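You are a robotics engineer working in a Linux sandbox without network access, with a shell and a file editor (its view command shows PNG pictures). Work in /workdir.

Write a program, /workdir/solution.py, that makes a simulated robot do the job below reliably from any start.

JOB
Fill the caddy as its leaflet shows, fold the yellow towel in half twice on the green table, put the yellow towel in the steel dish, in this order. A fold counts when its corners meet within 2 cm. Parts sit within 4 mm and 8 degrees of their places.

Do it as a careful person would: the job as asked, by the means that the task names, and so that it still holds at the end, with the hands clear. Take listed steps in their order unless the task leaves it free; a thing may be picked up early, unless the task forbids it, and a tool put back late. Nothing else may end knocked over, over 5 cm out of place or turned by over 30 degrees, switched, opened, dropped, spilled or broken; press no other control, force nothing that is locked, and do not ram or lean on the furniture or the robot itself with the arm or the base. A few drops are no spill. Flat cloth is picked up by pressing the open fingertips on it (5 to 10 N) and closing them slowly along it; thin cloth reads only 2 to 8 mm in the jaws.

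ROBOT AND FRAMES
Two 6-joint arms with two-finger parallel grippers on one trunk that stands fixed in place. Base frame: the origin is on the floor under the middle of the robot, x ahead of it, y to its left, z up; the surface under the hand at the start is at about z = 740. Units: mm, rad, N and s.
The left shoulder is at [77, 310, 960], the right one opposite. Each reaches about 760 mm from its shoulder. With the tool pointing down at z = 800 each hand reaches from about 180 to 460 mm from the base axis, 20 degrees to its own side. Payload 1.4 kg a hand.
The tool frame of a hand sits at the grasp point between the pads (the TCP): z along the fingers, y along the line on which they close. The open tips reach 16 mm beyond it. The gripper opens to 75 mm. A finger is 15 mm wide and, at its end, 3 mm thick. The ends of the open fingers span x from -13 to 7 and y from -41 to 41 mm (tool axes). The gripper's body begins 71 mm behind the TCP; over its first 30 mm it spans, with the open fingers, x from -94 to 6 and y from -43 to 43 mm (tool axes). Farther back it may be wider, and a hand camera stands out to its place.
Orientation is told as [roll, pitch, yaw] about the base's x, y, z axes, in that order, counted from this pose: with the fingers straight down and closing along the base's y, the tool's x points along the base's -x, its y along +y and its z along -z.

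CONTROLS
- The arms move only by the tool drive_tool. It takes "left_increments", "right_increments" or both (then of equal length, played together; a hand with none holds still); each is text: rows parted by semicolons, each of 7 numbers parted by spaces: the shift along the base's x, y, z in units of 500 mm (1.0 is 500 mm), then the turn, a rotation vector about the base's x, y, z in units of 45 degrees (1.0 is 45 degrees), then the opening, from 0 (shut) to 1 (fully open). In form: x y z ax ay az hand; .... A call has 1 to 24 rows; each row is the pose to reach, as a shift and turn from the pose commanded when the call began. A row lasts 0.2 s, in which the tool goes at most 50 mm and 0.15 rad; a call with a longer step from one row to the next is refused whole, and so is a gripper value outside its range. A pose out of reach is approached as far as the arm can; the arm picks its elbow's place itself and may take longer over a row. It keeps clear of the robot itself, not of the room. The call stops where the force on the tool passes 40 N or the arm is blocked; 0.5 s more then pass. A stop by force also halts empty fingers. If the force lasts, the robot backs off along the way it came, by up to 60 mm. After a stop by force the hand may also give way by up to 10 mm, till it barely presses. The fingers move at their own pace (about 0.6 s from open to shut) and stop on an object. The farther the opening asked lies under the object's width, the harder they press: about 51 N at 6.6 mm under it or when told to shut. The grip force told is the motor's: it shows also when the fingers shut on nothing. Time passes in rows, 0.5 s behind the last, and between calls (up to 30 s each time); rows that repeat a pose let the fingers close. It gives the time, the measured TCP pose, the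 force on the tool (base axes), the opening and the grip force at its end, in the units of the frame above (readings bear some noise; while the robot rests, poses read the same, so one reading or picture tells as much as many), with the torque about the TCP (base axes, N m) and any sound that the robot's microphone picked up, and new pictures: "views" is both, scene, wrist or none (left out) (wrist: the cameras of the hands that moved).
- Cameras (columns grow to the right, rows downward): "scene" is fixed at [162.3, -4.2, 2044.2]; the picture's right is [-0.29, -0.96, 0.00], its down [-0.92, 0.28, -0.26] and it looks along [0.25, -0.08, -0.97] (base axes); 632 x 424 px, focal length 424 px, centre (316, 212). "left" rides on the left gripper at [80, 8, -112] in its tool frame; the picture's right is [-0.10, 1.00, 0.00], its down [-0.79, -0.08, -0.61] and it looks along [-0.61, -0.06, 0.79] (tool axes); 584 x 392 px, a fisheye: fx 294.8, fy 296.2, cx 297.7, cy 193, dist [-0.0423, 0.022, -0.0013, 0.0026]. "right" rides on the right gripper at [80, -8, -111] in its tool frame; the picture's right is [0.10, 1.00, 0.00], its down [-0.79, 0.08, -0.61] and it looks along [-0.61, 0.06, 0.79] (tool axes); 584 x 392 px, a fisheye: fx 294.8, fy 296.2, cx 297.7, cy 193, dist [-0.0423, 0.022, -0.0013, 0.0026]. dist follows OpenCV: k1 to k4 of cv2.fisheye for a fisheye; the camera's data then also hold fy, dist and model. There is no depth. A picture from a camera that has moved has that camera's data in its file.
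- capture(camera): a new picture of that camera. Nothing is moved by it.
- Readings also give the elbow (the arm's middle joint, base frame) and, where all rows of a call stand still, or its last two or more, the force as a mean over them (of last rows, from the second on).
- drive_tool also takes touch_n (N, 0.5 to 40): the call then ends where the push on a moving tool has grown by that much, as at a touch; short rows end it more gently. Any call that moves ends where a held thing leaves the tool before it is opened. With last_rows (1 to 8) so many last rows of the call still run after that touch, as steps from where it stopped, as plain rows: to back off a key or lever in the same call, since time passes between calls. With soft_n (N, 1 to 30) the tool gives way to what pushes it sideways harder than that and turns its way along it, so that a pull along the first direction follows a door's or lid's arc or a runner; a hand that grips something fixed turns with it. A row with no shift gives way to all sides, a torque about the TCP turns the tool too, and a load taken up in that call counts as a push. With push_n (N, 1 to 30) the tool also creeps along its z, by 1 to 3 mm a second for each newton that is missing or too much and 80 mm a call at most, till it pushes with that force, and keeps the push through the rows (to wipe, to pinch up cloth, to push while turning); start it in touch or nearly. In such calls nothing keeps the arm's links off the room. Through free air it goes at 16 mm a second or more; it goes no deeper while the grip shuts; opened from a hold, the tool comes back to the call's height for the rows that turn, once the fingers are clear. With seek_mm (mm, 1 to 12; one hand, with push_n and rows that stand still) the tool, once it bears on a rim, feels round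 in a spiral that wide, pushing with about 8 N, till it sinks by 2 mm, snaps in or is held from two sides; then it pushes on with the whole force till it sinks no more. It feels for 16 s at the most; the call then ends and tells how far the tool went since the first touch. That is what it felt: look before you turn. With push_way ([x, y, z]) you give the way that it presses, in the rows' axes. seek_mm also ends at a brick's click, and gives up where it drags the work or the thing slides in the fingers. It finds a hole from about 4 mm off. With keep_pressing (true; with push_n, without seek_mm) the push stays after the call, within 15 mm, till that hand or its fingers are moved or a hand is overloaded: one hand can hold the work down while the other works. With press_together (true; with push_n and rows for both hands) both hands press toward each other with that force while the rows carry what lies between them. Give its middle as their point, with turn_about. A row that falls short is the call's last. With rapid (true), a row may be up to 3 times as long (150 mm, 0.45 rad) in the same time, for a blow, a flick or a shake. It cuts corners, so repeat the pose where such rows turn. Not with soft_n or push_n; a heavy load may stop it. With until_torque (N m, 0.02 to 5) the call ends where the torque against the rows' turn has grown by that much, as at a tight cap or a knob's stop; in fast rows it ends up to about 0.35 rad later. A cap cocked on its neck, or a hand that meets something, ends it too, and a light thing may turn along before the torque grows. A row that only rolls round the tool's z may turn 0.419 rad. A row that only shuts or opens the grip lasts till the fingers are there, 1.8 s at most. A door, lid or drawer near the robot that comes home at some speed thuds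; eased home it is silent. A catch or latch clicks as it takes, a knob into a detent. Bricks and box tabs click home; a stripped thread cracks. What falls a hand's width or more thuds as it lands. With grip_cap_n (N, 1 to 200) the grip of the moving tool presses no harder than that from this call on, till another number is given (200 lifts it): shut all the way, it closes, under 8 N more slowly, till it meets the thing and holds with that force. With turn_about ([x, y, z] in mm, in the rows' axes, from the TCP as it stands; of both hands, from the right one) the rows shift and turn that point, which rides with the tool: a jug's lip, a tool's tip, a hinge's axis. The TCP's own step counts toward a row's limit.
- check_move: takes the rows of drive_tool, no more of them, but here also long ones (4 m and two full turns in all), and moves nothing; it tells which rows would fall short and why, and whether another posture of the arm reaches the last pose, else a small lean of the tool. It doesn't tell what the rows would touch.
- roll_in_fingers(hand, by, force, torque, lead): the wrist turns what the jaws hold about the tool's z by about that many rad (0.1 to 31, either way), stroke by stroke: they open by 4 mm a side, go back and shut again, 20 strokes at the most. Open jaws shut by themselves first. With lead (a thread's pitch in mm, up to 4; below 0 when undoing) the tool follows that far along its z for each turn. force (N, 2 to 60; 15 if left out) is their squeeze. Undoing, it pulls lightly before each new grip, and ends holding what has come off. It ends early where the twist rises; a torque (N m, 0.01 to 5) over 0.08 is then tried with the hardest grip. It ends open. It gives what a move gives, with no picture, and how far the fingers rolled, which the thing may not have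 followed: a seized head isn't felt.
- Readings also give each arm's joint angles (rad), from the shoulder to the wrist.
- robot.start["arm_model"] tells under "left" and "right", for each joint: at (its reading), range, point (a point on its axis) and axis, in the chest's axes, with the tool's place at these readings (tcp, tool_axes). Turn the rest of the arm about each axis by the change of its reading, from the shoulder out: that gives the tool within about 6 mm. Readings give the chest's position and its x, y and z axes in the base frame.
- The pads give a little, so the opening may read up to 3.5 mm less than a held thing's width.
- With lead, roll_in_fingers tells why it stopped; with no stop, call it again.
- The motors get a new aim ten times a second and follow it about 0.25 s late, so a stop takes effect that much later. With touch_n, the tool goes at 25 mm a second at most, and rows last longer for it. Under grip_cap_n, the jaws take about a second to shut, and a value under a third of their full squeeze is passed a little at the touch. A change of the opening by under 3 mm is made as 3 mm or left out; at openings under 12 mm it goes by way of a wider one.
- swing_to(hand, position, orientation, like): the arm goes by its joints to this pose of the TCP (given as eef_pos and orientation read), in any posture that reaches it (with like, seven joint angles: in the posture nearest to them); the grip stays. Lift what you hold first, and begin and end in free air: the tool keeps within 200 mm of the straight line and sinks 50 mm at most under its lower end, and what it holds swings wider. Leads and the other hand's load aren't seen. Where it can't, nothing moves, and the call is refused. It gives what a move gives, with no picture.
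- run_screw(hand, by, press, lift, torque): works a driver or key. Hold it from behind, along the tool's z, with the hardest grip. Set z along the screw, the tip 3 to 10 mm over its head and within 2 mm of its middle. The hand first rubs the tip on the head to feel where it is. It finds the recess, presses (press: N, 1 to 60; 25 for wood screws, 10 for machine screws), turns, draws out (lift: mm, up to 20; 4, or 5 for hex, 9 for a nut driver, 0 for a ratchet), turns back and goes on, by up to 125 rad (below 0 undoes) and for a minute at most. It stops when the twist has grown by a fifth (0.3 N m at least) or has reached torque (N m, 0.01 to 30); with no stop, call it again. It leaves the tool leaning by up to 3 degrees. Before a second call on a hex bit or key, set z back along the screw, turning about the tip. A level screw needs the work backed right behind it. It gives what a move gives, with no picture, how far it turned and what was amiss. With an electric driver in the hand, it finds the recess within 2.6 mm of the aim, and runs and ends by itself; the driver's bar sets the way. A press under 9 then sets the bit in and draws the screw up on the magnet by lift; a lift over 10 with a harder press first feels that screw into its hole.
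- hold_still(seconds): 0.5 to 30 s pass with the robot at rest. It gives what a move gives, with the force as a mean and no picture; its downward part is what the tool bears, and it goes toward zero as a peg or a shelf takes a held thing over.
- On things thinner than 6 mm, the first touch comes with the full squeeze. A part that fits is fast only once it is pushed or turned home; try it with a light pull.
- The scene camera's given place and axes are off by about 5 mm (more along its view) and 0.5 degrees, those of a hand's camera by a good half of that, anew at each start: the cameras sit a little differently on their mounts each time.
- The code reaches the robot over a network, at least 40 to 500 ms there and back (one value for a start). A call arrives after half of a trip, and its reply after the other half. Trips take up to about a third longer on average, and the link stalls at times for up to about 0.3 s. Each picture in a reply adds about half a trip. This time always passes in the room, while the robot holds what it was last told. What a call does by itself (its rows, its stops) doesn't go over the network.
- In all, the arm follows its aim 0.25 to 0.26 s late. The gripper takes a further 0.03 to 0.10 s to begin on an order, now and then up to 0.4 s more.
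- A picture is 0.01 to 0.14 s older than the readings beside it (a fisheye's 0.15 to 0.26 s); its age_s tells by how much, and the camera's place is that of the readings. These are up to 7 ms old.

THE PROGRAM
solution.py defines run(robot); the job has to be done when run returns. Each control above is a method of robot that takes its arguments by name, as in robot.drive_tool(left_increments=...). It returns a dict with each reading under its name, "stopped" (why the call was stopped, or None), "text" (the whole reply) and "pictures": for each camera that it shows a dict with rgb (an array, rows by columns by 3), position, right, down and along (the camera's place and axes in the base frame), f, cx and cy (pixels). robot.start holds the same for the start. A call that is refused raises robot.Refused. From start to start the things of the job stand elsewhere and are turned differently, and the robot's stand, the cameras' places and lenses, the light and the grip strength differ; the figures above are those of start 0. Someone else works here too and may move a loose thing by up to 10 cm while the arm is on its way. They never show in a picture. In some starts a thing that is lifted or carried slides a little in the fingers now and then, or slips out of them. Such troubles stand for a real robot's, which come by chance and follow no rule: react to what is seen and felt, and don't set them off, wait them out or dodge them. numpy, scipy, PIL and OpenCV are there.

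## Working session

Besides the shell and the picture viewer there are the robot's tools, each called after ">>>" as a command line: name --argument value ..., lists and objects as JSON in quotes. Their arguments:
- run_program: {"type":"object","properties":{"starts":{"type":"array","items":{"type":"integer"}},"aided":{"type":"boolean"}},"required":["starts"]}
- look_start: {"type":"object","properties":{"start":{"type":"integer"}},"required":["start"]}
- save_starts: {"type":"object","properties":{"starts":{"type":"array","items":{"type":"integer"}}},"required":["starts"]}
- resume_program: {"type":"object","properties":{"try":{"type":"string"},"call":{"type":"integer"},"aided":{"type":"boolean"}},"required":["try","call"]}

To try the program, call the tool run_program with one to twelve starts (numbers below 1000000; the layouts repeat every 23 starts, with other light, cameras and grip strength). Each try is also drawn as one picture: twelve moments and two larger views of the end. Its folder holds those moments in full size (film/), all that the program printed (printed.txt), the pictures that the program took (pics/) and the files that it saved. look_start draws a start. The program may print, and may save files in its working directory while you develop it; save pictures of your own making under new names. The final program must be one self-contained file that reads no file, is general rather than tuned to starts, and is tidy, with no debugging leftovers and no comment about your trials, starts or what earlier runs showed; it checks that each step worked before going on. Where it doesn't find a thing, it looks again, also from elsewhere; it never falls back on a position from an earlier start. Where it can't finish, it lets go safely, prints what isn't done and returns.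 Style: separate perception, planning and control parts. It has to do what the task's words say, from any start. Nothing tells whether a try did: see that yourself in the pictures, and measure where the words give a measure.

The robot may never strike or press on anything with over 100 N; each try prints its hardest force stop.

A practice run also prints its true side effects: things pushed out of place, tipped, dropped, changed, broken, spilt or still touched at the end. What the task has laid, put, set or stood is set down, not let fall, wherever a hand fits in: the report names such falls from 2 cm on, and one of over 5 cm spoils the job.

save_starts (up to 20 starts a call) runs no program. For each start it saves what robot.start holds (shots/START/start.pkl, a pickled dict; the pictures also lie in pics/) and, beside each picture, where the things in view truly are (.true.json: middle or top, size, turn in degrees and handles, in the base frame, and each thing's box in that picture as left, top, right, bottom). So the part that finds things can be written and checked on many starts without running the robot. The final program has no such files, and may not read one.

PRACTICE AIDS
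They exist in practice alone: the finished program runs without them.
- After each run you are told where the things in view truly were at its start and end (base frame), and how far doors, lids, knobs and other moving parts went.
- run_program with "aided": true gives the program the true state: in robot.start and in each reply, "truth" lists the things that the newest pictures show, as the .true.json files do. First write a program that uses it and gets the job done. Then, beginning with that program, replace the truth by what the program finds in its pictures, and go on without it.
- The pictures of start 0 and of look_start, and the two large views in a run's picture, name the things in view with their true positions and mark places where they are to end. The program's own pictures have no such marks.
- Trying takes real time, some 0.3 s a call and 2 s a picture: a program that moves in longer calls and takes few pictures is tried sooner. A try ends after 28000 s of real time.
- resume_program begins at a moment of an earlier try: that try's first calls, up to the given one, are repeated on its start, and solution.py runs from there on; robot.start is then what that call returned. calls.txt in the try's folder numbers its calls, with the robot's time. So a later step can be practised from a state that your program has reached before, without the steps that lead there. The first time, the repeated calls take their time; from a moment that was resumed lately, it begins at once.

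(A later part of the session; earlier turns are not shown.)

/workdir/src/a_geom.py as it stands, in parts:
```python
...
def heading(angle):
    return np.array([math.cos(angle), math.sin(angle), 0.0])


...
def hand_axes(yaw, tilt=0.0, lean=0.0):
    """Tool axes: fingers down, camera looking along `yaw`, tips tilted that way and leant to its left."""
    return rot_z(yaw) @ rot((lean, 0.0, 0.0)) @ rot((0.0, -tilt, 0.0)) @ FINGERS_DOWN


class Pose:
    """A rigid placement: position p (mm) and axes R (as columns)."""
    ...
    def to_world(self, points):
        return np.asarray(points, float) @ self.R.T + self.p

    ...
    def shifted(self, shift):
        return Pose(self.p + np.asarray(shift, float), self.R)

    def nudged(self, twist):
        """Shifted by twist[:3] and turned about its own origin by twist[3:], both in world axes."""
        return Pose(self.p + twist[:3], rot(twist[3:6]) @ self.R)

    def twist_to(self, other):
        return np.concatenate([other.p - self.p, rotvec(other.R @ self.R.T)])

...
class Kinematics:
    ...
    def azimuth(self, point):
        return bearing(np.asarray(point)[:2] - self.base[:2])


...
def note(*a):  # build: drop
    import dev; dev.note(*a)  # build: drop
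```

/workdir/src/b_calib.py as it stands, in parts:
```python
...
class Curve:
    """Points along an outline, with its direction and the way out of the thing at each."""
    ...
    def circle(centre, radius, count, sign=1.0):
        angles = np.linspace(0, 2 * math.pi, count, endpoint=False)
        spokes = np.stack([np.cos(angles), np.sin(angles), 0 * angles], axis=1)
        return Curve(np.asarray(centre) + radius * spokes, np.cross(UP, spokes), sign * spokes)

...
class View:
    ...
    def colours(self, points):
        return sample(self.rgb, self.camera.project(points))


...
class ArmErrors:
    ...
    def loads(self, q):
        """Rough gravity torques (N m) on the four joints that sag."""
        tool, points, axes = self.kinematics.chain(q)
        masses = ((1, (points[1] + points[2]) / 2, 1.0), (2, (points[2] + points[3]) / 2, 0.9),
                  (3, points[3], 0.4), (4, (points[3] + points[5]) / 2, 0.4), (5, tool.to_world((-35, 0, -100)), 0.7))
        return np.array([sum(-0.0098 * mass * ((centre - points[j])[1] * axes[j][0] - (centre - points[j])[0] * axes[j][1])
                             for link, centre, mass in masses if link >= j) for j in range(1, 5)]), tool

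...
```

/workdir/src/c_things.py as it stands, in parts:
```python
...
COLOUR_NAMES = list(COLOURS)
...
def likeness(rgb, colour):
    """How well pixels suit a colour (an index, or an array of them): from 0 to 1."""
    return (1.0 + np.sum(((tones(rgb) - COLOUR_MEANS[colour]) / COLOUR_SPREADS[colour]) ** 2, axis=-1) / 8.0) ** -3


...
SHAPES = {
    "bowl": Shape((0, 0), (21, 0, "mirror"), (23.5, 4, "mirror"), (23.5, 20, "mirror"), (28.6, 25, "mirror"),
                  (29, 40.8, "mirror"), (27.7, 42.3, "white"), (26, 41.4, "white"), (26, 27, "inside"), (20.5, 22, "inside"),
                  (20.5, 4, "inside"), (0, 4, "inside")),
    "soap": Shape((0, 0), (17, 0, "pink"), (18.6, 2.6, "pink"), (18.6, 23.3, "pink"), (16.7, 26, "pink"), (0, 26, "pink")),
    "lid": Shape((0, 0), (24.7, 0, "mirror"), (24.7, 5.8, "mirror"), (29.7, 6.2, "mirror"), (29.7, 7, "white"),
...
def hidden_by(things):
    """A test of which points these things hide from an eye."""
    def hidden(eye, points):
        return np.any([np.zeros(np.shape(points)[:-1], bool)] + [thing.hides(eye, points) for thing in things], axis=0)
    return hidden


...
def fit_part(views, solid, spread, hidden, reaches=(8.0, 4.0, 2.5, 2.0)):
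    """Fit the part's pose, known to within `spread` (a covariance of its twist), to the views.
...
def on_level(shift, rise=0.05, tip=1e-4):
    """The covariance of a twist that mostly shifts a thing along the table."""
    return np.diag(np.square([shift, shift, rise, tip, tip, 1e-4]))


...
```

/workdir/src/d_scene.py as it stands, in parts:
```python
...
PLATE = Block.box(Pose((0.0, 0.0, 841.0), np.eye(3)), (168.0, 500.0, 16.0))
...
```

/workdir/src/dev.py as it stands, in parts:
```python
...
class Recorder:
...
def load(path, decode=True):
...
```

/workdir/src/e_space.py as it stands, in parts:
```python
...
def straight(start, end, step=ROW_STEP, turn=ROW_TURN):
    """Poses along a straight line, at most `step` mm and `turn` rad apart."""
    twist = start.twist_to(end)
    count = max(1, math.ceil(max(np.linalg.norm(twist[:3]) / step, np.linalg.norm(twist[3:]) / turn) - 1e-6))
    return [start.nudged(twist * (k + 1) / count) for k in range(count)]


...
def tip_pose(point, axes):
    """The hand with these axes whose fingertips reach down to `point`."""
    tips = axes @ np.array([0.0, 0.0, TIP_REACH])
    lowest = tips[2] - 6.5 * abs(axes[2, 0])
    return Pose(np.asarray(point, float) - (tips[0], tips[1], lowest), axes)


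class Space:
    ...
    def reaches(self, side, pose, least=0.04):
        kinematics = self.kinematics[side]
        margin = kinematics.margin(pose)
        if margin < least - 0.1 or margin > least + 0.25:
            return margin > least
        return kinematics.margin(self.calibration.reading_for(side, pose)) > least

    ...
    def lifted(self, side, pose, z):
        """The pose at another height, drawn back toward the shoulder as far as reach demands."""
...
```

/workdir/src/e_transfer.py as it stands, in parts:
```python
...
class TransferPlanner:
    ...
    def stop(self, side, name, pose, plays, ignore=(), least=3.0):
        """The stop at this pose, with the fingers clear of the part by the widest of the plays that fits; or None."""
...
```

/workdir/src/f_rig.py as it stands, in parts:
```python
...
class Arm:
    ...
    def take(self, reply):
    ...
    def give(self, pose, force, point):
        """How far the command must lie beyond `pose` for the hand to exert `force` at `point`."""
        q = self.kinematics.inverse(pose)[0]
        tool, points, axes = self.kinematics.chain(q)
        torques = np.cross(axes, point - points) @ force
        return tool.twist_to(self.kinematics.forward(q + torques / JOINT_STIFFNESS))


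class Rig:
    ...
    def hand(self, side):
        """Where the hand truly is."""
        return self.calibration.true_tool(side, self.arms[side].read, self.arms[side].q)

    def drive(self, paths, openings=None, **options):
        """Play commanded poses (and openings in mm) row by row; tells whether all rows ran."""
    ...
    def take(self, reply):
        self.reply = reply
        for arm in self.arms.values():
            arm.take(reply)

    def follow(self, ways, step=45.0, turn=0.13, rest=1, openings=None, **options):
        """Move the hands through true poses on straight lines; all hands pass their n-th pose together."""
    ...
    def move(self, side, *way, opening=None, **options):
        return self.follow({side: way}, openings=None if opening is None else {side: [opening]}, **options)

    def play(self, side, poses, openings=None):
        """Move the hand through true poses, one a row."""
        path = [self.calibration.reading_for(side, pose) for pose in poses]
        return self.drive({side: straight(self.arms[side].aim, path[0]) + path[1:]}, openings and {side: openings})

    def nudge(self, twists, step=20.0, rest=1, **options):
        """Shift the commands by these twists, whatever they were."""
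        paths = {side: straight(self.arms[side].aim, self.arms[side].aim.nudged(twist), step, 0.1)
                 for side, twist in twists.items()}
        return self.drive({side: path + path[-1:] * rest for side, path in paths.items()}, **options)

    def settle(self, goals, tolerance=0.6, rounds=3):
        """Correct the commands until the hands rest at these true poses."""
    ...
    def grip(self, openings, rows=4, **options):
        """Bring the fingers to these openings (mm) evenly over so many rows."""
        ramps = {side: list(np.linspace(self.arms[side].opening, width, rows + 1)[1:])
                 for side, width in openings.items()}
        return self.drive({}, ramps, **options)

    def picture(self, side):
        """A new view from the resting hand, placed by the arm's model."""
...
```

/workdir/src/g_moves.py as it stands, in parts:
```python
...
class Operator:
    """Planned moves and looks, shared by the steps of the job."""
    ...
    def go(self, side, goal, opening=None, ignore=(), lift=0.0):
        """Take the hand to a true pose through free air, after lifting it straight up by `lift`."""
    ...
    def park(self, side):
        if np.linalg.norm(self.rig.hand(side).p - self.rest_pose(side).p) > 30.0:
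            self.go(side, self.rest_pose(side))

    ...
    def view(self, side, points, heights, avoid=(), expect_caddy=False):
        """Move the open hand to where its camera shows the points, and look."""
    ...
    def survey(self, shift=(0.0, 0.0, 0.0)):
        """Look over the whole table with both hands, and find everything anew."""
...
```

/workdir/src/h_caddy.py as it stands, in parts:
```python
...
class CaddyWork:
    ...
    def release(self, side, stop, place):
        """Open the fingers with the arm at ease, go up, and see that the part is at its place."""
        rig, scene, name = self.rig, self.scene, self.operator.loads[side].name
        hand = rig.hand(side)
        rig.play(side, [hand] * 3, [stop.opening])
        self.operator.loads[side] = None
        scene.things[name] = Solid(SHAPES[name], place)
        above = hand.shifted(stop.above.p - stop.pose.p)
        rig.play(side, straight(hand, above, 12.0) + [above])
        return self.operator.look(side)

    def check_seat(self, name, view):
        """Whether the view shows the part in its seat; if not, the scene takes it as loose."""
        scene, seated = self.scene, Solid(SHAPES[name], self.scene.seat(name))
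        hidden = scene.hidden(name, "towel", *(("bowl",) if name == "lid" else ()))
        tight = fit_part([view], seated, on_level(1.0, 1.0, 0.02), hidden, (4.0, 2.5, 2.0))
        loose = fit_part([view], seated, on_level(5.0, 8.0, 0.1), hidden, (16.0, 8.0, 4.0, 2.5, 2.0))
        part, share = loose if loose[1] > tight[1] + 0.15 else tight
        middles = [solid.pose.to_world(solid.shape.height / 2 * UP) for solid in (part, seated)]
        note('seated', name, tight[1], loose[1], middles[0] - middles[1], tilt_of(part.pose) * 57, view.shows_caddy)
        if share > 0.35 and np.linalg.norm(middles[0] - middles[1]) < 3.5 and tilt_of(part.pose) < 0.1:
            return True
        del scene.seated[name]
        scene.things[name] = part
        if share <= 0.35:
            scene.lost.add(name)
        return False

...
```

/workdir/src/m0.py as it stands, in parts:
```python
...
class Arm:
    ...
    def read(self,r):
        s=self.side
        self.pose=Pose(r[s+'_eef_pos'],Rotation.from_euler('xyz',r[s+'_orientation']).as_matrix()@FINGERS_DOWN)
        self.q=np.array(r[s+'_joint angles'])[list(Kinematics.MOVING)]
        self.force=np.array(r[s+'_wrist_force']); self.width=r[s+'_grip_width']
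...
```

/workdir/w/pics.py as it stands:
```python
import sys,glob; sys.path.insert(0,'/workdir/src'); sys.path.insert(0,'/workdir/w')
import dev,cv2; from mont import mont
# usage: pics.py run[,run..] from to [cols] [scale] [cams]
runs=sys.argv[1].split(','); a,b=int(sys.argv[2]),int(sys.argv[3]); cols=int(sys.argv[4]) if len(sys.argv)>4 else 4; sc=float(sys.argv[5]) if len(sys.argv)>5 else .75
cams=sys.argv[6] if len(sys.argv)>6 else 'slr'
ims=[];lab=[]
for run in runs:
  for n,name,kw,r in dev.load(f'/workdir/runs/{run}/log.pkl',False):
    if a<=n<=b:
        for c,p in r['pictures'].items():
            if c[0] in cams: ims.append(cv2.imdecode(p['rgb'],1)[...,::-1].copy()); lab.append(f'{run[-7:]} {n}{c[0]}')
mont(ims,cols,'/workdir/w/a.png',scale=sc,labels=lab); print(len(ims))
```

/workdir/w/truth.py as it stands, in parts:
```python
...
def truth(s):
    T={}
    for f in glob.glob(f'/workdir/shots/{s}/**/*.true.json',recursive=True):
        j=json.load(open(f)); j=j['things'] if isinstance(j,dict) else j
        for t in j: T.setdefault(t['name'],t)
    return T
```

View /workdir/w/a.png

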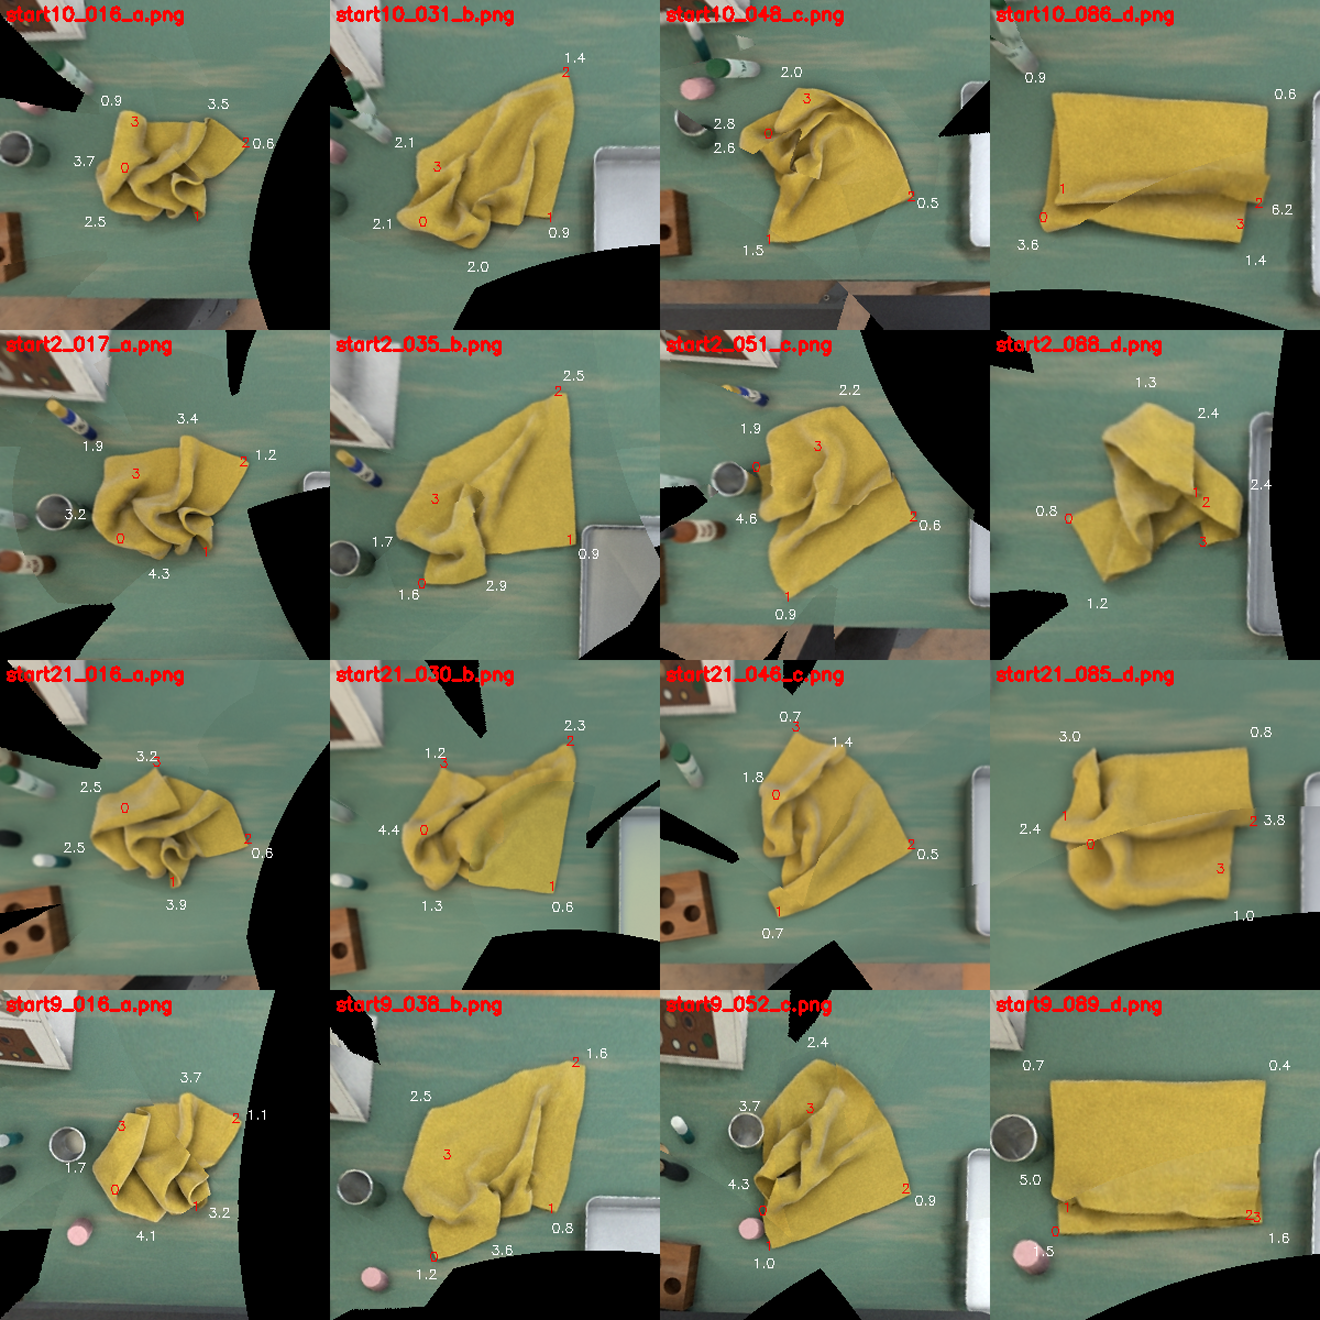

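```bash
cd /workdir
python - <<'E'
import re
p='/workdir/src/h_caddy.py'; s=open(p).read()
s=s.replace('''        rig.play(side, [hand] * 3, [stop.opening])
        self.operator.loads[side] = None
''','''        rig.play(side, [hand] * 3, [stop.opening])
        if stop.shortfall:
            # The soap has left the fingers; narrowed, they cannot take the bowl along from within.
            rig.grip({side: stop.opening - 12.0}, 2)
        self.operator.loads[side] = None
''')
s=s.replace('''        hidden = scene.hidden(name, "towel", *(("bowl",) if name == "lid" else ()))
''','''        if name == "soap" and scene.shows_soap_in_bowl(view):
            return True
        hidden = scene.hidden(name, "towel", *(("bowl",) if name == "lid" else ()))
''')
open(p,'w').write(s)
p='/workdir/src/d_scene.py'; s=open(p).read()
s+='''
    def shows_soap_in_bowl(self, view):
        """Whether the bowl stands in its hole and is pink where the seated soap has its top."""
        seat = self.seat("soap")
        top = seat.to_world(Curve.circle((0.0, 0.0, SHAPES["soap"].height), 10.0, 24).points)
        pink = likeness(view.colours(top), COLOUR_NAMES.index("pink"))
        bowl = fit_part([view], self.things["bowl"], on_level(1.0, 1.0, 0.02), hidden_by([PLATE]), (4.0, 2.5, 2.0))
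        note('soap', np.sum(pink > 0.1), np.isfinite(pink).sum(), np.nanmedian(pink), bowl[1])
        return np.sum(pink > 0.05) >= max(8, 0.7 * np.isfinite(pink).sum()) and bowl[1] > 0.3
'''
open(p,'w').write(s)
E
cat w/off2.py; sed -n 1,135p src/b_calib.py
```

```text
"""offline: survey views -> calibration"""
import sys,pickle,time,json,glob; sys.path.insert(0,'/workdir/src'); sys.path.insert(0,'/workdir/w')
from c_things import *; import dev; from mont import mont; from truth import NAMES
from off import tool,mkview,nohide
def load_views(run):
    L=dev.load(f'/workdir/runs/{run}/log.pkl'); st=L[0][3]; T={}
    for l in L:
        for t in l[3].get('truth',[]): T.setdefault(t['name'],t)
    K={s:Kinematics(st['arm_model'][s],np.array(st['chest position'])) for s in SIDES}; cal=Calibration(K); V={}; nom={}; w={}
    for s in SIDES:
        v=mkview(st,s); nom[s]=v.tool_read.inverse()@v.camera.pose; cal.mounts[s]=measure_mount([v],nom[s])
    for n,name,kw,r in L:
        for s in SIDES:
            w[s]=r.get(s+'_grip_width',w.get(s))
            if s in r['pictures']:
                p=r['pictures'][s]; read=Camera(p).pose@nom[s].inverse(); v=View(s,p,read,K[s].inverse(read)[0],w[s]); v.mask_hand(cal.mounts[s]); cal.place(v); V[n,s]=v
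    return cal,V,T
def orient(cal,views,verbose=False):
    best=max((search_caddy(v,Grid((50,-500),(700,700),4.),np.arange(0,6.28,.1),CADDY_HOLES)+(k,) for k,v in enumerate(views[:4])),key=lambda b:b[0]); cal.set_caddy(best[1])
    f=[cal.absorb(v,CADDY_HOLES,nohide) for v in [views[best[2]]]+views[:best[2]]+views[best[2]+1:]]
    for v in views: cal.place(v)
    cal.set_table(search_table(views)); t0=cal.state[cal.TABLE].copy()
    g=[cal.absorb(v,CADDY_HOLES,nohide) for v in views]
    g=[cal.absorb(v,CADDY_HOLES,nohide) for v in views]
    if verbose: print(round(best[0],2),f,g,t0*[1,1,57.3])
if __name__=='__main__':
    for d in sorted(glob.glob('/workdir/runs/012_*'))[int(sys.argv[1])::2]:
        run=d.split('/')[-1]; t=time.time(); cal,V,T=load_views(run); orient(cal,list(V.values()),False)
        c=T['wooden caddy']; print(run,'cad err',(cal.state[cal.CADDY]*[1,1,57.3]-[*c['centre'][:2],c['yaw']%360]).round(1),'tab err',(cal.state[cal.TABLE]*[1,1,57.3]-[*T['green table']['top'][:2],0]).round(1),'%.0fs'%(time.time()-t))
        for v in V.values(): v.whole=None
        pickle.dump((cal,V,T),open(f'/workdir/w/v_{run}.pkl','wb'))
from a_geom import *  # build: drop

# ======================================================================================
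# Perception: pictures and edges
# ======================================================================================
TABLE_Z = 740.0
TABLE_HALF = np.array([360.0, 600.0])
TABLE_RGB = np.array([103.0, 130.0, 112.0])
LENS_RADIUS = 305.0

# A finger in its tool frame: thickness along the edge that faces the camera, and the far edge.
FINGER_Z = np.array([14.0, 8.0, 0.0, -8.0, -16.0, -24.0, -32.0, -40.0, -48.0, -56.0, -68.0])
FINGER_THICK = np.array([1.8, 2.8, 4.1, 5.2, 7.0, 10.2, 13.3, 16.4, 19.5, 23.0, 25.0])
FINGER_FAR_Z = np.array([16.0, 10.0, 0.0, -10.0, -20.0, -30.0, -42.0, -56.0, -68.0])
FINGER_FAR_X = np.array([-6.0, -10.8, -19.0, -25.2, -31.6, -37.7, -60.0, -98.0, -100.0])
FINGER_TIP = 16.0


def finger_thickness(z):
    return np.interp(-np.asarray(z, float), -FINGER_Z, FINGER_THICK)


def finger_far_edge(z):
    return np.interp(-np.asarray(z, float), -FINGER_FAR_Z, FINGER_FAR_X)


def sample(image, pixels):
    """Bilinear samples of a float image; NaN outside it."""
    shape = pixels.shape[:-1]
    flat = np.asarray(pixels, np.float32).reshape(-1, 2)
    count = len(flat)
    grid = np.zeros((count // 1024 + 1, 1024, 2), np.float32)
    grid.reshape(-1, 2)[:count] = flat
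    values = cv2.remap(image, grid, None, cv2.INTER_LINEAR, borderValue=(np.nan,) * 4)
    return values.reshape((-1,) + image.shape[2:])[:count].reshape(shape + image.shape[2:])


def greenness(rgb):
    return rgb[..., 1] - 0.5 * (rgb[..., 0] + rgb[..., 2])


def is_table(rgb):
    r, g, b = rgb[..., 0], rgb[..., 1], rgb[..., 2]
    return (g > 1.09 * r) & (g > 1.02 * b) & (g < 1.55 * r) & (g < 1.42 * b) & (g > 45)


def is_wood(rgb):
    r, g, b = rgb[..., 0], rgb[..., 1], rgb[..., 2]
    return (r > 1.17 * g) & (r > 1.35 * b) & (r > 95)


def balanced(rgb):
    """The picture with exposure and colour cast evened out against the green table."""
    rgb = rgb.astype(np.float32)
    soft = cv2.blur(rgb, (5, 5))[::3, ::3]
    r, g, b = soft[..., 0], soft[..., 1], soft[..., 2]
    table = (g > 1.1 * r) & (g > 0.95 * b) & (g < 1.6 * r) & (g > 30)
    if table.sum() < 150:
        return rgb
    return rgb * (TABLE_RGB / np.median(soft[table], axis=0)).astype(np.float32)


class Curve:
    """Points along an outline, with its direction and the way out of the thing at each."""

    def __init__(self, points, along, outward):
        self.points = np.asarray(points, float)
        self.along = np.broadcast_to(np.asarray(along, float), self.points.shape)
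        self.outward = np.broadcast_to(np.asarray(outward, float), self.points.shape)

    @staticmethod
    def join(curves):
        return Curve(*(np.vstack([getattr(c, name) for c in curves]) for name in ("points", "along", "outward")))

    @staticmethod
    def line(start, end, outward, spacing):
        count = max(2, int(np.linalg.norm(np.subtract(end, start)) / spacing))
        return Curve(np.linspace(start, end, count), unit(np.subtract(end, start)), outward)

    @staticmethod
    def circle(centre, radius, count, sign=1.0):
        angles = np.linspace(0, 2 * math.pi, count, endpoint=False)
        spokes = np.stack([np.cos(angles), np.sin(angles), 0 * angles], axis=1)
        return Curve(np.asarray(centre) + radius * spokes, np.cross(UP, spokes), sign * spokes)

    def placed(self, pose):
        return Curve(pose.to_world(self.points), self.along @ pose.R.T, self.outward @ pose.R.T)

    def in_picture(self, camera):
        """Pixels of the points, and the picture's unit normals that lead out of the thing."""
        pixels = camera.project(self.points)
        along = camera.project(self.points + 0.3 * self.along) - pixels
        normals = np.stack([along[:, 1], -along[:, 0]], axis=1)
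        normals /= np.linalg.norm(normals, axis=1, keepdims=True) + 1e-9
        side = np.sum((camera.project(self.points + 0.3 * self.outward) - pixels) * normals, axis=1)
        return pixels, normals * np.where(side < 0, -1.0, 1.0)[:, None]


def profiles(image, pixels, normals, offsets):
    """The image across an outline, smoothed a little along it."""
    along = np.stack([-normals[:, 1], normals[:, 0]], axis=1)
    line = pixels[:, None] + normals[:, None] * offsets[:, None]
    return sum(sample(image, line + along[:, None] * k) for k in (-1, 0, 1)) / 3


def peak_offsets(strength, offsets, least, choice=None):
    """Sub-pixel place of the highest peak in each row, and whether it is a sound one."""
    known = np.isfinite(strength)
    strength = np.where(known, strength, 0.0)
    rows = np.arange(len(strength))
    best = np.clip((strength if choice is None else np.nan_to_num(choice)).argmax(axis=1), 2, len(offsets) - 3)
    best += np.stack([strength[rows, best + k] for k in (-1, 0, 1)]).argmax(axis=0) - 1
    before, top, after = (strength[rows, best + k] for k in (-1, 0, 1))
    sound = (top > least) & (top >= before) & (top >= after) & known[rows, best - 1] & known[rows, best + 1]
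    shift = 0.5 * (before - after) / np.minimum(before - 2 * top + after, -1e-6)
    return offsets[best] + np.clip(shift, -1, 1) * (offsets[1] - offsets[0]), sound


def falling_edges(image, pixels, normals, reach, least, inside_over=None):
    """Where the image falls most steeply on the way out across an outline."""
    offsets = np.arange(-reach - 2.0, reach + 2.01, 0.5)
    values = profiles(image, pixels, normals, offsets)
    fall = values[:, :-4] - values[:, 4:]
    choice = None if inside_over is None else fall * np.exp(-np.maximum(inside_over - values[:, :-4], 0) / 30)
    shift, sound = peak_offsets(fall, offsets[2:-2], least, choice)
    return pixels + normals * shift[:, None], sound & (np.isfinite(fall).mean(axis=1) > 0.7)


def robust_fit(residuals, start, information, steps, spread, dilution=1.0, rounds=3):
    """Gauss-Newton with Cauchy weights and a zero-mean prior; gives the state and its covariance."""
    state = np.array(start, float)
    base = residuals(state)
    slopes = np.stack([(residuals(state + step) - base) / step.sum() for step in np.diag(steps)], axis=1)
    origin, errors = state.copy(), base
    for _ in range(rounds):
```

```bash
cd /workdir && sed -n 135,330p src/b_calib.py
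```

```text
    for _ in range(rounds):
        weights = 1.0 / (1.0 + (errors / spread) ** 2) ** 1.5 / (spread * dilution) ** 2
        total = slopes.T @ (slopes * weights[:, None]) + information
        state = state - np.linalg.solve(total, slopes.T @ (weights * errors) + information @ state)
        errors = base + slopes @ (state - origin)
    return state, np.linalg.inv(total), errors


def finger_outline(width):
    """Both fingers' outlines as the hand's own camera sees them, in the tool frame."""
    curves = []
    for sign in (1.0, -1.0):
        z = np.arange(13.0, -47.0, -1.5)
        slope = finger_thickness(z - 0.5) - finger_thickness(z + 0.5)
        points = np.stack([7.0 + (16.0 - z) / 40, sign * (width / 2 + finger_thickness(z)), z], axis=1)
        curves.append(Curve(points, np.stack([0 * z, sign * slope, 0 * z - 1], axis=1), (0, sign, 0)))
        curves.append(Curve([(7.0, sign * (width / 2 + t), 13.5) for t in (0.9, 1.2, 1.5)], (0, 1, 0), UP))
        if width > 30:
            z = np.arange(9.0, -29.0, -1.5)
            points = np.stack([finger_far_edge(z), 0 * z + sign * width / 2, z], axis=1)
            curves.append(Curve(points, (-0.7, 0, -1), (0, -sign, 0)))
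    return Curve.join(curves)


def hand_shadow(camera, width):
    """Pixels that the hand itself covers, or that lie outside the lens; `camera` is in the tool frame."""
    mask = np.zeros((camera.height, camera.width), np.uint8)
    solids = [[(x, y, z) for x in (-94, -40, 7) for y in np.linspace(-50, 50, 7) for z in (-70, -90, -140)],
              [(x, y, z) for x in (-40, 7) for y in np.linspace(-48, 48, 7) for z in (-56, -70)]]
    for sign in (1.0, -1.0):
        for levels in ((16.0, 8.0, 0.0, -10.0), (-10.0, -25.0, -42.0, -56.0, -68.0)):
            solids.append([(x, sign * (width / 2 + t), z) for z in levels
                           for x, t in ((7.5, 0.0), (7.5, finger_thickness(z)), (finger_far_edge(z), 0.0))])
    for solid in solids:
        pixels = np.round(camera.project(np.array(solid, float))).astype(np.int32)
        cv2.fillConvexPoly(mask, cv2.convexHull(pixels), 1)
    rows, columns = np.ogrid[:camera.height, :camera.width]
    outside = np.hypot(columns - camera.centre[0], rows - camera.centre[1]) > LENS_RADIUS
    return (cv2.dilate(mask, np.ones((5, 5), np.uint8)) > 0) | outside


class View:
    """A hand camera's picture (NaN where the hand hides the scene) and where it was taken from."""

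    def __init__(self, side, picture, tool_read, q, width):
        self.side, self.tool_read, self.q, self.width = side, tool_read, q, width
        self.camera = Camera(picture)
        self.whole = balanced(picture["rgb"])
        self.rgb = self.whole
        self.tool = tool_read
        self.slack = Pose(np.zeros(3), np.eye(3))

    def mask_hand(self, mount):
        self.rgb = self.whole.copy()
        self.rgb[hand_shadow(self.camera.at(mount), self.width)] = np.nan

    def colours(self, points):
        return sample(self.rgb, self.camera.project(points))


def measure_mount(views, nominal):
    """The camera's true place on the hand, from the fingers' outlines in its pictures."""
    spread = np.array([3.0, 3.0, 3.0, 0.004, 0.004, 0.004])
    state = np.zeros(6)
    for reach in (14.0, 8.0, 4.0, 2.5, 2.0):
        found = []
        for view in views:
            outline = finger_outline(view.width)
            pixels, normals = outline.in_picture(view.camera.at(nominal.nudged(state)))
            edges, sound = falling_edges(-view.whole[..., 1], pixels, normals, reach, 15.0, inside_over=-75.0)
            found.append((outline.points[sound], edges[sound], normals[sound]))
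        points, edges, normals = (np.vstack(part) for part in zip(*found))

        def residuals(twist):
            return np.sum((views[0].camera.at(nominal.nudged(twist)).project(points) - edges) * normals, axis=1)

        state = robust_fit(residuals, state, np.diag(spread ** -2), spread / 100, max(0.3, reach / 4), 2.0)[0]
    return nominal.nudged(state)


# ======================================================================================
# Perception: the caddy and the table, and the arms' errors measured against them
# ======================================================================================
CADDY_HALF = np.array([110.0, 56.0])
CADDY_TOP = TABLE_Z + 24.0
CADDY_HOLES = {"bowl": (-66.0, -12.0, 24.25), "brush": (-4.0, 20.0, 16.25), "flask": (44.0, 18.0, 18.75),
               "wax": (-4.0, -30.0, 11.75), "oil": (41.0, -34.0, 12.25), "talc": (87.0, -16.0, 14.55)}


class Grid:
    """A level raster over the table: rows run along the frame's x, columns along its y."""

    def __init__(self, low, high, cell, frame=None):
        self.low, self.cell = np.array(low, float), float(cell)
        self.frame = frame or Pose(np.zeros(3), np.eye(3))
        self.shape = tuple(int(n) + 1 for n in (np.array(high, float) - self.low) / cell)

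    def points(self, z):
        cells = np.stack(np.indices(self.shape), axis=-1)
        return self.place(cells, z)

    def place(self, cells, z):
        flat = self.low + np.asarray(cells, float) * self.cell
        points = self.frame.to_world(np.concatenate([flat, np.zeros(flat.shape[:-1] + (1,))], axis=-1))
        points[..., 2] = z
        return points

    def cells(self, points):
        return (self.frame.to_local(points)[..., :2] - self.low) / self.cell

    def lookup(self, values, points, outside=0.0):
        cells = np.moveaxis(self.cells(points), -1, 0)
        return ndimage.map_coordinates(np.asarray(values, np.float32), cells, order=1, cval=outside)


def caddy_outline(empty):
    curves = [Curve.circle((x, y, 0.0), r, 32, -1.0) for name, (x, y, r) in CADDY_HOLES.items() if name in empty]
    hx, hy = CADDY_HALF
    for sign in (1.0, -1.0):
        curves.append(Curve.line((5 - hx, sign * hy, 0), (hx - 5, sign * hy, 0), (0, sign, 0), 4.5))
        curves.append(Curve.line((sign * hx, 5 - hy, 0), (sign * hx, hy - 5, 0), (sign, 0, 0), 4.5))
    return Curve.join(curves)


def caddy_pose(state):
    return Pose((state[0], state[1], CADDY_TOP), rot_z(state[2]))


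def search_caddy(view, grid, yaws, empty):
    """Best match of the caddy's top within the grid: its score (0 to 1) and (x, y, yaw)."""
    rgb = view.colours(grid.points(CADDY_TOP))
    layers = [np.where(np.isfinite(rgb[..., 0]), np.where(is_wood(rgb), 1.0, -1.0), 0.0).astype(np.float32),
              is_table(rgb).astype(np.float32)]
    half = int(140 / grid.cell)
    offsets = np.stack(np.indices((2 * half + 1,) * 2), axis=-1) * grid.cell - half * grid.cell
    best = (-1.0, None)
    for yaw in yaws:
        local = offsets @ rot_z(yaw)[:2, :2]
        beyond = np.max(np.abs(local) - CADDY_HALF, axis=-1)
        top = np.where(beyond < 0, 0.35, 0.0)
        for name, (x, y, radius) in CADDY_HOLES.items():
            gap = np.hypot(local[..., 0] - x, local[..., 1] - y) - radius
            top[(gap < 5) & (beyond < 0)] = 1.0 if name in empty else 0.0
            top[gap < 0] = -1.0 if name in empty else 0.0
        ring = np.where((beyond > 0) & (beyond < 14), 0.8, 0.0)
        score = sum(cv2.filter2D(layer, -1, kernel.astype(np.float32), borderType=cv2.BORDER_CONSTANT)
                    for layer, kernel in zip(layers, (top - 0.5 * ring, ring - np.maximum(top, 0))))
        score /= np.abs(top).sum() + 1.5 * ring.sum()
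        cell = np.unravel_index(score.argmax(), score.shape)
        if score[cell] > best[0]:
            best = (float(score[cell]), np.array([*grid.place(cell, 0.0)[:2], yaw]))
    return best


def table_pose(state):
    return Pose((state[0], state[1], TABLE_Z), rot_z(state[2]))


def table_outline(state):
    hx, hy = TABLE_HALF
    curves = []
    for sign in (1.0, -1.0):
        curves.append(Curve.line((25 - hx, sign * hy, 0), (hx - 25, sign * hy, 0), (0, sign, 0), 11.0))
        curves.append(Curve.line((sign * hx, 25 - hy, 0), (sign * hx, hy - 25, 0), (sign, 0, 0), 11.0))
    return Curve.join(curves).placed(table_pose(state))


def search_table(views):
    """A first guess at the table's (x, y, yaw): where its top covers the green that the views show."""
    best = (-np.inf, None)
    for yaw in np.radians(np.arange(-20.0, 20.1, 2.0)):
        grid = Grid((-100, -1200), (1300, 1000), 10.0, Pose(np.zeros(3), rot_z(yaw)))
        points = grid.points(TABLE_Z)
        evidence = np.zeros(grid.shape, np.float32)
        for view in views:
            rgb = view.colours(points)
            sight = view.camera.pose.p - points
            steep = np.clip(sight[..., 2] / np.linalg.norm(sight, axis=-1) - 0.25, 0.0, 1.0)
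            evidence += np.where(is_table(rgb), 1.0, -0.25) * np.isfinite(rgb[..., 0]) * steep
        size = tuple(int(n) | 1 for n in 2 * TABLE_HALF[::-1] / grid.cell)
        score = cv2.boxFilter(evidence, -1, size, normalize=False, borderType=cv2.BORDER_CONSTANT)
        cell = np.unravel_index(score.argmax(), score.shape)
        if score[cell] > best[0]:
            best = (score[cell], np.array([*grid.place(cell, 0.0)[:2], yaw]))
    return best[1]


class ArmErrors:
    """How a hand's true pose differs from its readings: joint zeros, sag, the base's and the hand's seat."""

    SPREAD = np.array([0.015, 0.015, 0.015, 0.025, 0.03, 0.025] + [0.002, 0.004, 0.008, 0.015]
                      + [5.0, 3.0, 3.0, 0.005, 0.012] + [1.5, 1.5, 1.5, 0.005, 0.005, 0.015])
    TYPICAL = np.array([0.0, 0.008, 0.008, -0.025, 0.0, 0.0] + [0.0] * 4 + [-4.0, 0, 0, 0, -0.02] + [0.0] * 6)
    SIZE = len(SPREAD)
    PLAY = math.radians(0.1)
```

```bash
cd /workdir && cat > src/x1.py <<'E'
"""dev-only: aided experiment helpers (2)"""
from h_caddy import *
import dev, pickle, time, os, types
np.set_printoptions(precision=1,suppress=True,linewidth=170)
def ticket(path='/workdir/w/ticket'):
    k=0
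    while True:
        try: os.close(os.open(f'{path}_{k}',os.O_CREAT|os.O_EXCL)); return k
        except FileExistsError: k+=1
def fresh(robot,run,call):
    """an Operator for a resumed try without a pickled state"""
    L=dev.load(f'/workdir/runs/{run}/log.pkl'); robot=dev.Recorder(robot); robot.n=call
    op=Operator(types.SimpleNamespace(start=L[0][3])); rig=op.rig; rig.robot=robot
    for n,name,kw,r in L[1:call+1]:
        if name!='drive_tool': continue
        rig.take(r)
        for s in SIDES:
            if f'{s}_increments' in kw:
                row=np.array(kw[f'{s}_increments'].split(';')[-1].split(),float); a=rig.arms[s]
                a.aim=a.read if (r['stopped'] or 'out of reach' in r['text']) else a.aim.nudged(np.r_[row[:3]*500,row[3:6]*math.pi/4]); a.opening=row[6]*75
    for l in L[:call+1]:
        for t in l[3].get('truth',[]) or []: robot.truth[t['name']]=dict(t,call=l[0])
    return op
def save(op,tag,*more):
    r=op.rig.robot; op.rig.robot=None; pickle.dump((op,r.n,r.truth,*more),open(f'state_{tag}.pkl','wb')); op.rig.robot=r; note('saved',tag)
def resume(robot,path):
    op,n,truth,*more=pickle.load(open(path,'rb')); r=op.rig.robot=dev.Recorder(robot); r.truth.update({**truth,**r.truth}); r.n=n; return (op,*more)
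def tow(op,tag=''):
    r=op.rig.robot; t=r.truth['yellow towel']; c=np.array(t['own_corners'])
    note(tag,'corners',c.astype(int).tolist(),'open',t['lies_open'],'top',t['top_z'],'' if t['call']==r.n else 'OLD',{k:v for k,v in t.items() if k not in('name','centre','corners','top_z','own_corners','lies_open','box','call')} or ''); return c
def reach(op,side,p,yaw=None,tilt=0.0,rise=0,lean=False):
    az=op.space.kinematics[side].azimuth(p); yaw=az if yaw is None else yaw
    for t in np.arange(tilt,1.3,0.05):
        R=rot(-t*heading(az+math.pi/2))@hand_axes(yaw) if lean else hand_axes(yaw,t*np.sign(math.cos(yaw-az)))
        P=tip_pose(p,R)
        if op.space.reaches(side,P) and op.space.reaches(side,P.shifted((0,0,rise))): return P
def pinch(op,poses,opening=40,force=6,rows=6,lift=25,shot=()):
    rig=op.rig
    for k,P in poses.items(): op.go(k,P.shifted((0,0,45)),opening,ignore=('towel',))
    rig.follow({k:[P.shifted((0,0,8))] for k,P in poses.items()},step=25); rig.settle({k:P.shifted((0,0,8)) for k,P in poses.items()},1.0,2)
    up={k:rig.arms[k].aim for k in poses}; f0={k:rig.arms[k].force for k in poses}
    rig.nudge({k:np.array([0,0,-8,0,0,0])+rig.arms[k].give(P,-force*UP,P.to_world((0,0,16))) for k,P in poses.items()},step=10,rest=2)
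    for k,P in poses.items(): note(k,'press dev',P.twist_to(rig.hand(k))[:3],'f',rig.arms[k].force-f0[k],'tilt',round(math.degrees(math.acos(min(1,-P.R[2,2])))))
    for k in shot: rig.picture(k)
    if not rig.grip({k:0 for k in poses},rows): note('cut',rig.reply['stopped'][:70]); rig.grip({k:0 for k in poses},2)
    rig.drive({k:straight(rig.arms[k].aim,up[k].shifted((0,0,lift-8)),12,.1)+[up[k].shifted((0,0,lift-8))] for k in poses})
    for k in poses: note(k,'width',rig.arms[k].width)
    for k in shot: rig.picture(k)
    return {k:rig.arms[k].width>1.0 for k in poses}
def release(op,sides,opening=40,lift=60):
    op.rig.grip({k:opening for k in sides},3); op.rig.follow({k:[op.space.lifted(k,op.rig.hand(k),op.rig.hand(k).p[2]+lift)] for k in sides},step=25)
E
cat > solution.py <<'E'
import sys; sys.path.insert(0,'/workdir/src')
from x1 import *
def run(robot):
    op=fresh(robot,'011_start9',89); rig=op.rig; op.survey(); c=tow(op,'start'); save(op,'s')
    op.park('right')
    # left camera watches the towel's left edge from the side; right hand pinches there
    V=Pose((420,190,830),hand_axes(-math.pi/2,0.75)); op.go('left',V); rig.picture('left')
    ye=-93
    tests=[('edge40',(450,ye-30),0,40,6),('edge60',(450,ye-40),0,60,10),('straddle',(450,ye-10),0,50,8),('along',(450,ye-16),1.3,50,8)]
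    for tag,(x,y),yaw,opening,force in tests:
        P=reach(op,'right',np.array([x,y,745.]),yaw,rise=70); note('TEST',tag)
        ok=pinch(op,{'right':P},opening,force,shot=('left',))
        rig.move('right',P.shifted((0,0,70)),step=15); rig.picture('left'); tow(op,tag); note('w',rig.arms['right'].width)
        rig.move('right',P.shifted((0,0,4)),step=15); release(op,['right'],opening); rig.picture('left'); tow(op,'after')
E
rm -f w/ticket_*
```

```text
(no output)
```

>>> resume_program --try "011_start9" --call 89 --aided true

```text
start 9: the program ran to its end; ended at 314 s after 78 calls; force stops 0; side effects: none; picture: runs/017_start9/film.png
truly, at the start (base frame, mm): wooden caddy middle [217.0, 151.0, 752.0], turned -96.0 degrees; lather bowl middle [450.0, -49.0, 761.0], turned 9.0 degrees; lather brush middle [389.0, 75.0, 785.0], turned -28.0 degrees; wax stick middle [453.0, 60.0, 768.0], turned 98.0 degrees; aftershave flask middle [278.0, 356.0, 785.0], turned -90.0 degrees; talc shaker middle [501.0, 203.0, 777.0], turned 173.0 degrees; beard oil middle [448.0, 197.0, 772.0], turned 50.0 degrees; soap cake middle [293.0, -63.0, 753.0], turned -83.0 degrees; bowl lid middle [352.0, 230.0, 753.0], turned 23.0 degrees; yellow towel middle [411.0, -200.0, 761.0], its own corners [[361.0, -127.0, 756.0], [331.0, -274.0, 747.0], [491.0, -346.0, 743.0], [477.0, -138.0, 743.0]], 34% lying open; green table top [460.0, -150.0, 740.0], turned -90.0 degrees; steel dish top [295.0, -535.0, 744.0], turned -90.0 degrees; label feeder middle [341.0, 830.0, 777.0], turned -90.0 degrees
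truly, at the end (base frame, mm): wooden caddy middle [217.0, 151.0, 752.0], turned -96.0 degrees; lather bowl middle [450.0, 10.0, 767.0], turned 145.0 degrees; lather brush middle [389.0, 75.0, 785.0], turned -28.0 degrees; wax stick middle [453.0, 60.0, 768.0], turned 98.0 degrees; aftershave flask middle [278.0, 356.0, 785.0], turned -90.0 degrees; talc shaker middle [501.0, 203.0, 777.0], turned 173.0 degrees; beard oil middle [448.0, 197.0, 772.0], turned 50.0 degrees; soap cake middle [293.0, -62.0, 753.0], turned -83.0 degrees; bowl lid middle [352.0, 230.0, 753.0], turned 23.0 degrees; yellow towel middle [449.0, -158.0, 748.0], its own corners [[348.0, -36.0, 743.0], [420.0, -15.0, 743.0], [362.0, -279.0, 749.0], [366.0, -310.0, 743.0]], 47% lying open; green table top [460.0, -150.0, 740.0], turned -90.0 degrees; steel dish top [295.0, -535.0, 744.0], turned -90.0 degrees; caddy leaflet middle [687.0, 167.0, 873.0], turned -94.0 degrees
```

```bash
cd /workdir && cat runs/017_start9/dbg.txt | cut -c1-220; python w/pics.py 017_start9 105 200 5 0.62
```

```text
104 start corners [[331, -93, 743], [365, -110, 748], [354, -358, 749], [351, -368, 743]] open 0.51 top 767.0  
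104 saved s
107 TEST edge40
112 right press dev [0.5 0.5 0.1] f [2.6 2.  6.4] tilt 0
115 right width 5.3
118 edge40 corners [[329, -86, 743], [386, -68, 745], [359, -340, 750], [358, -361, 743]] open 0.49 top 824.0  
118 w 5.3
122 after corners [[327, -87, 743], [372, -64, 747], [359, -340, 750], [358, -362, 743]] open 0.52 top 768.0  
122 TEST edge60
127 right press dev [ 1.1 -0.6 -0.8] f [ 0.4 -1.2  9. ] tilt 0
130 right width 9.5
133 edge60 corners [[365, -80, 743], [411, -83, 760], [362, -306, 750], [360, -331, 743]] open 0.41 top 833.0  
133 w 9.5
137 after corners [[358, -59, 743], [390, -53, 745], [361, -305, 750], [360, -330, 743]] open 0.45 top 784.0  
137 TEST straddle
142 right press dev [11.6  3.4  2.5] f [ 0.2  1.1 -0.6] tilt 0
145 right width 4.9
148 straddle corners [[334, -52, 743], [412, -48, 771], [360, -295, 750], [361, -324, 743]] open 0.46 top 835.0  
148 w 4.6
152 after corners [[334, -52, 743], [405, -37, 743], [360, -295, 750], [361, -324, 743]] open 0.48 top 788.0  
152 TEST along
157 right press dev [-0.7  0.   1. ] f [-0.1  1.3  8.5] tilt 0
160 right width 8.7
163 along corners [[384, -40, 743], [446, -31, 778], [362, -279, 749], [366, -310, 743]] open 0.41 top 837.0  
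163 w 8.7
167 after corners [[348, -36, 743], [420, -15, 743], [362, -279, 749], [366, -310, 743]] open 0.47 top 784.0  
17
```

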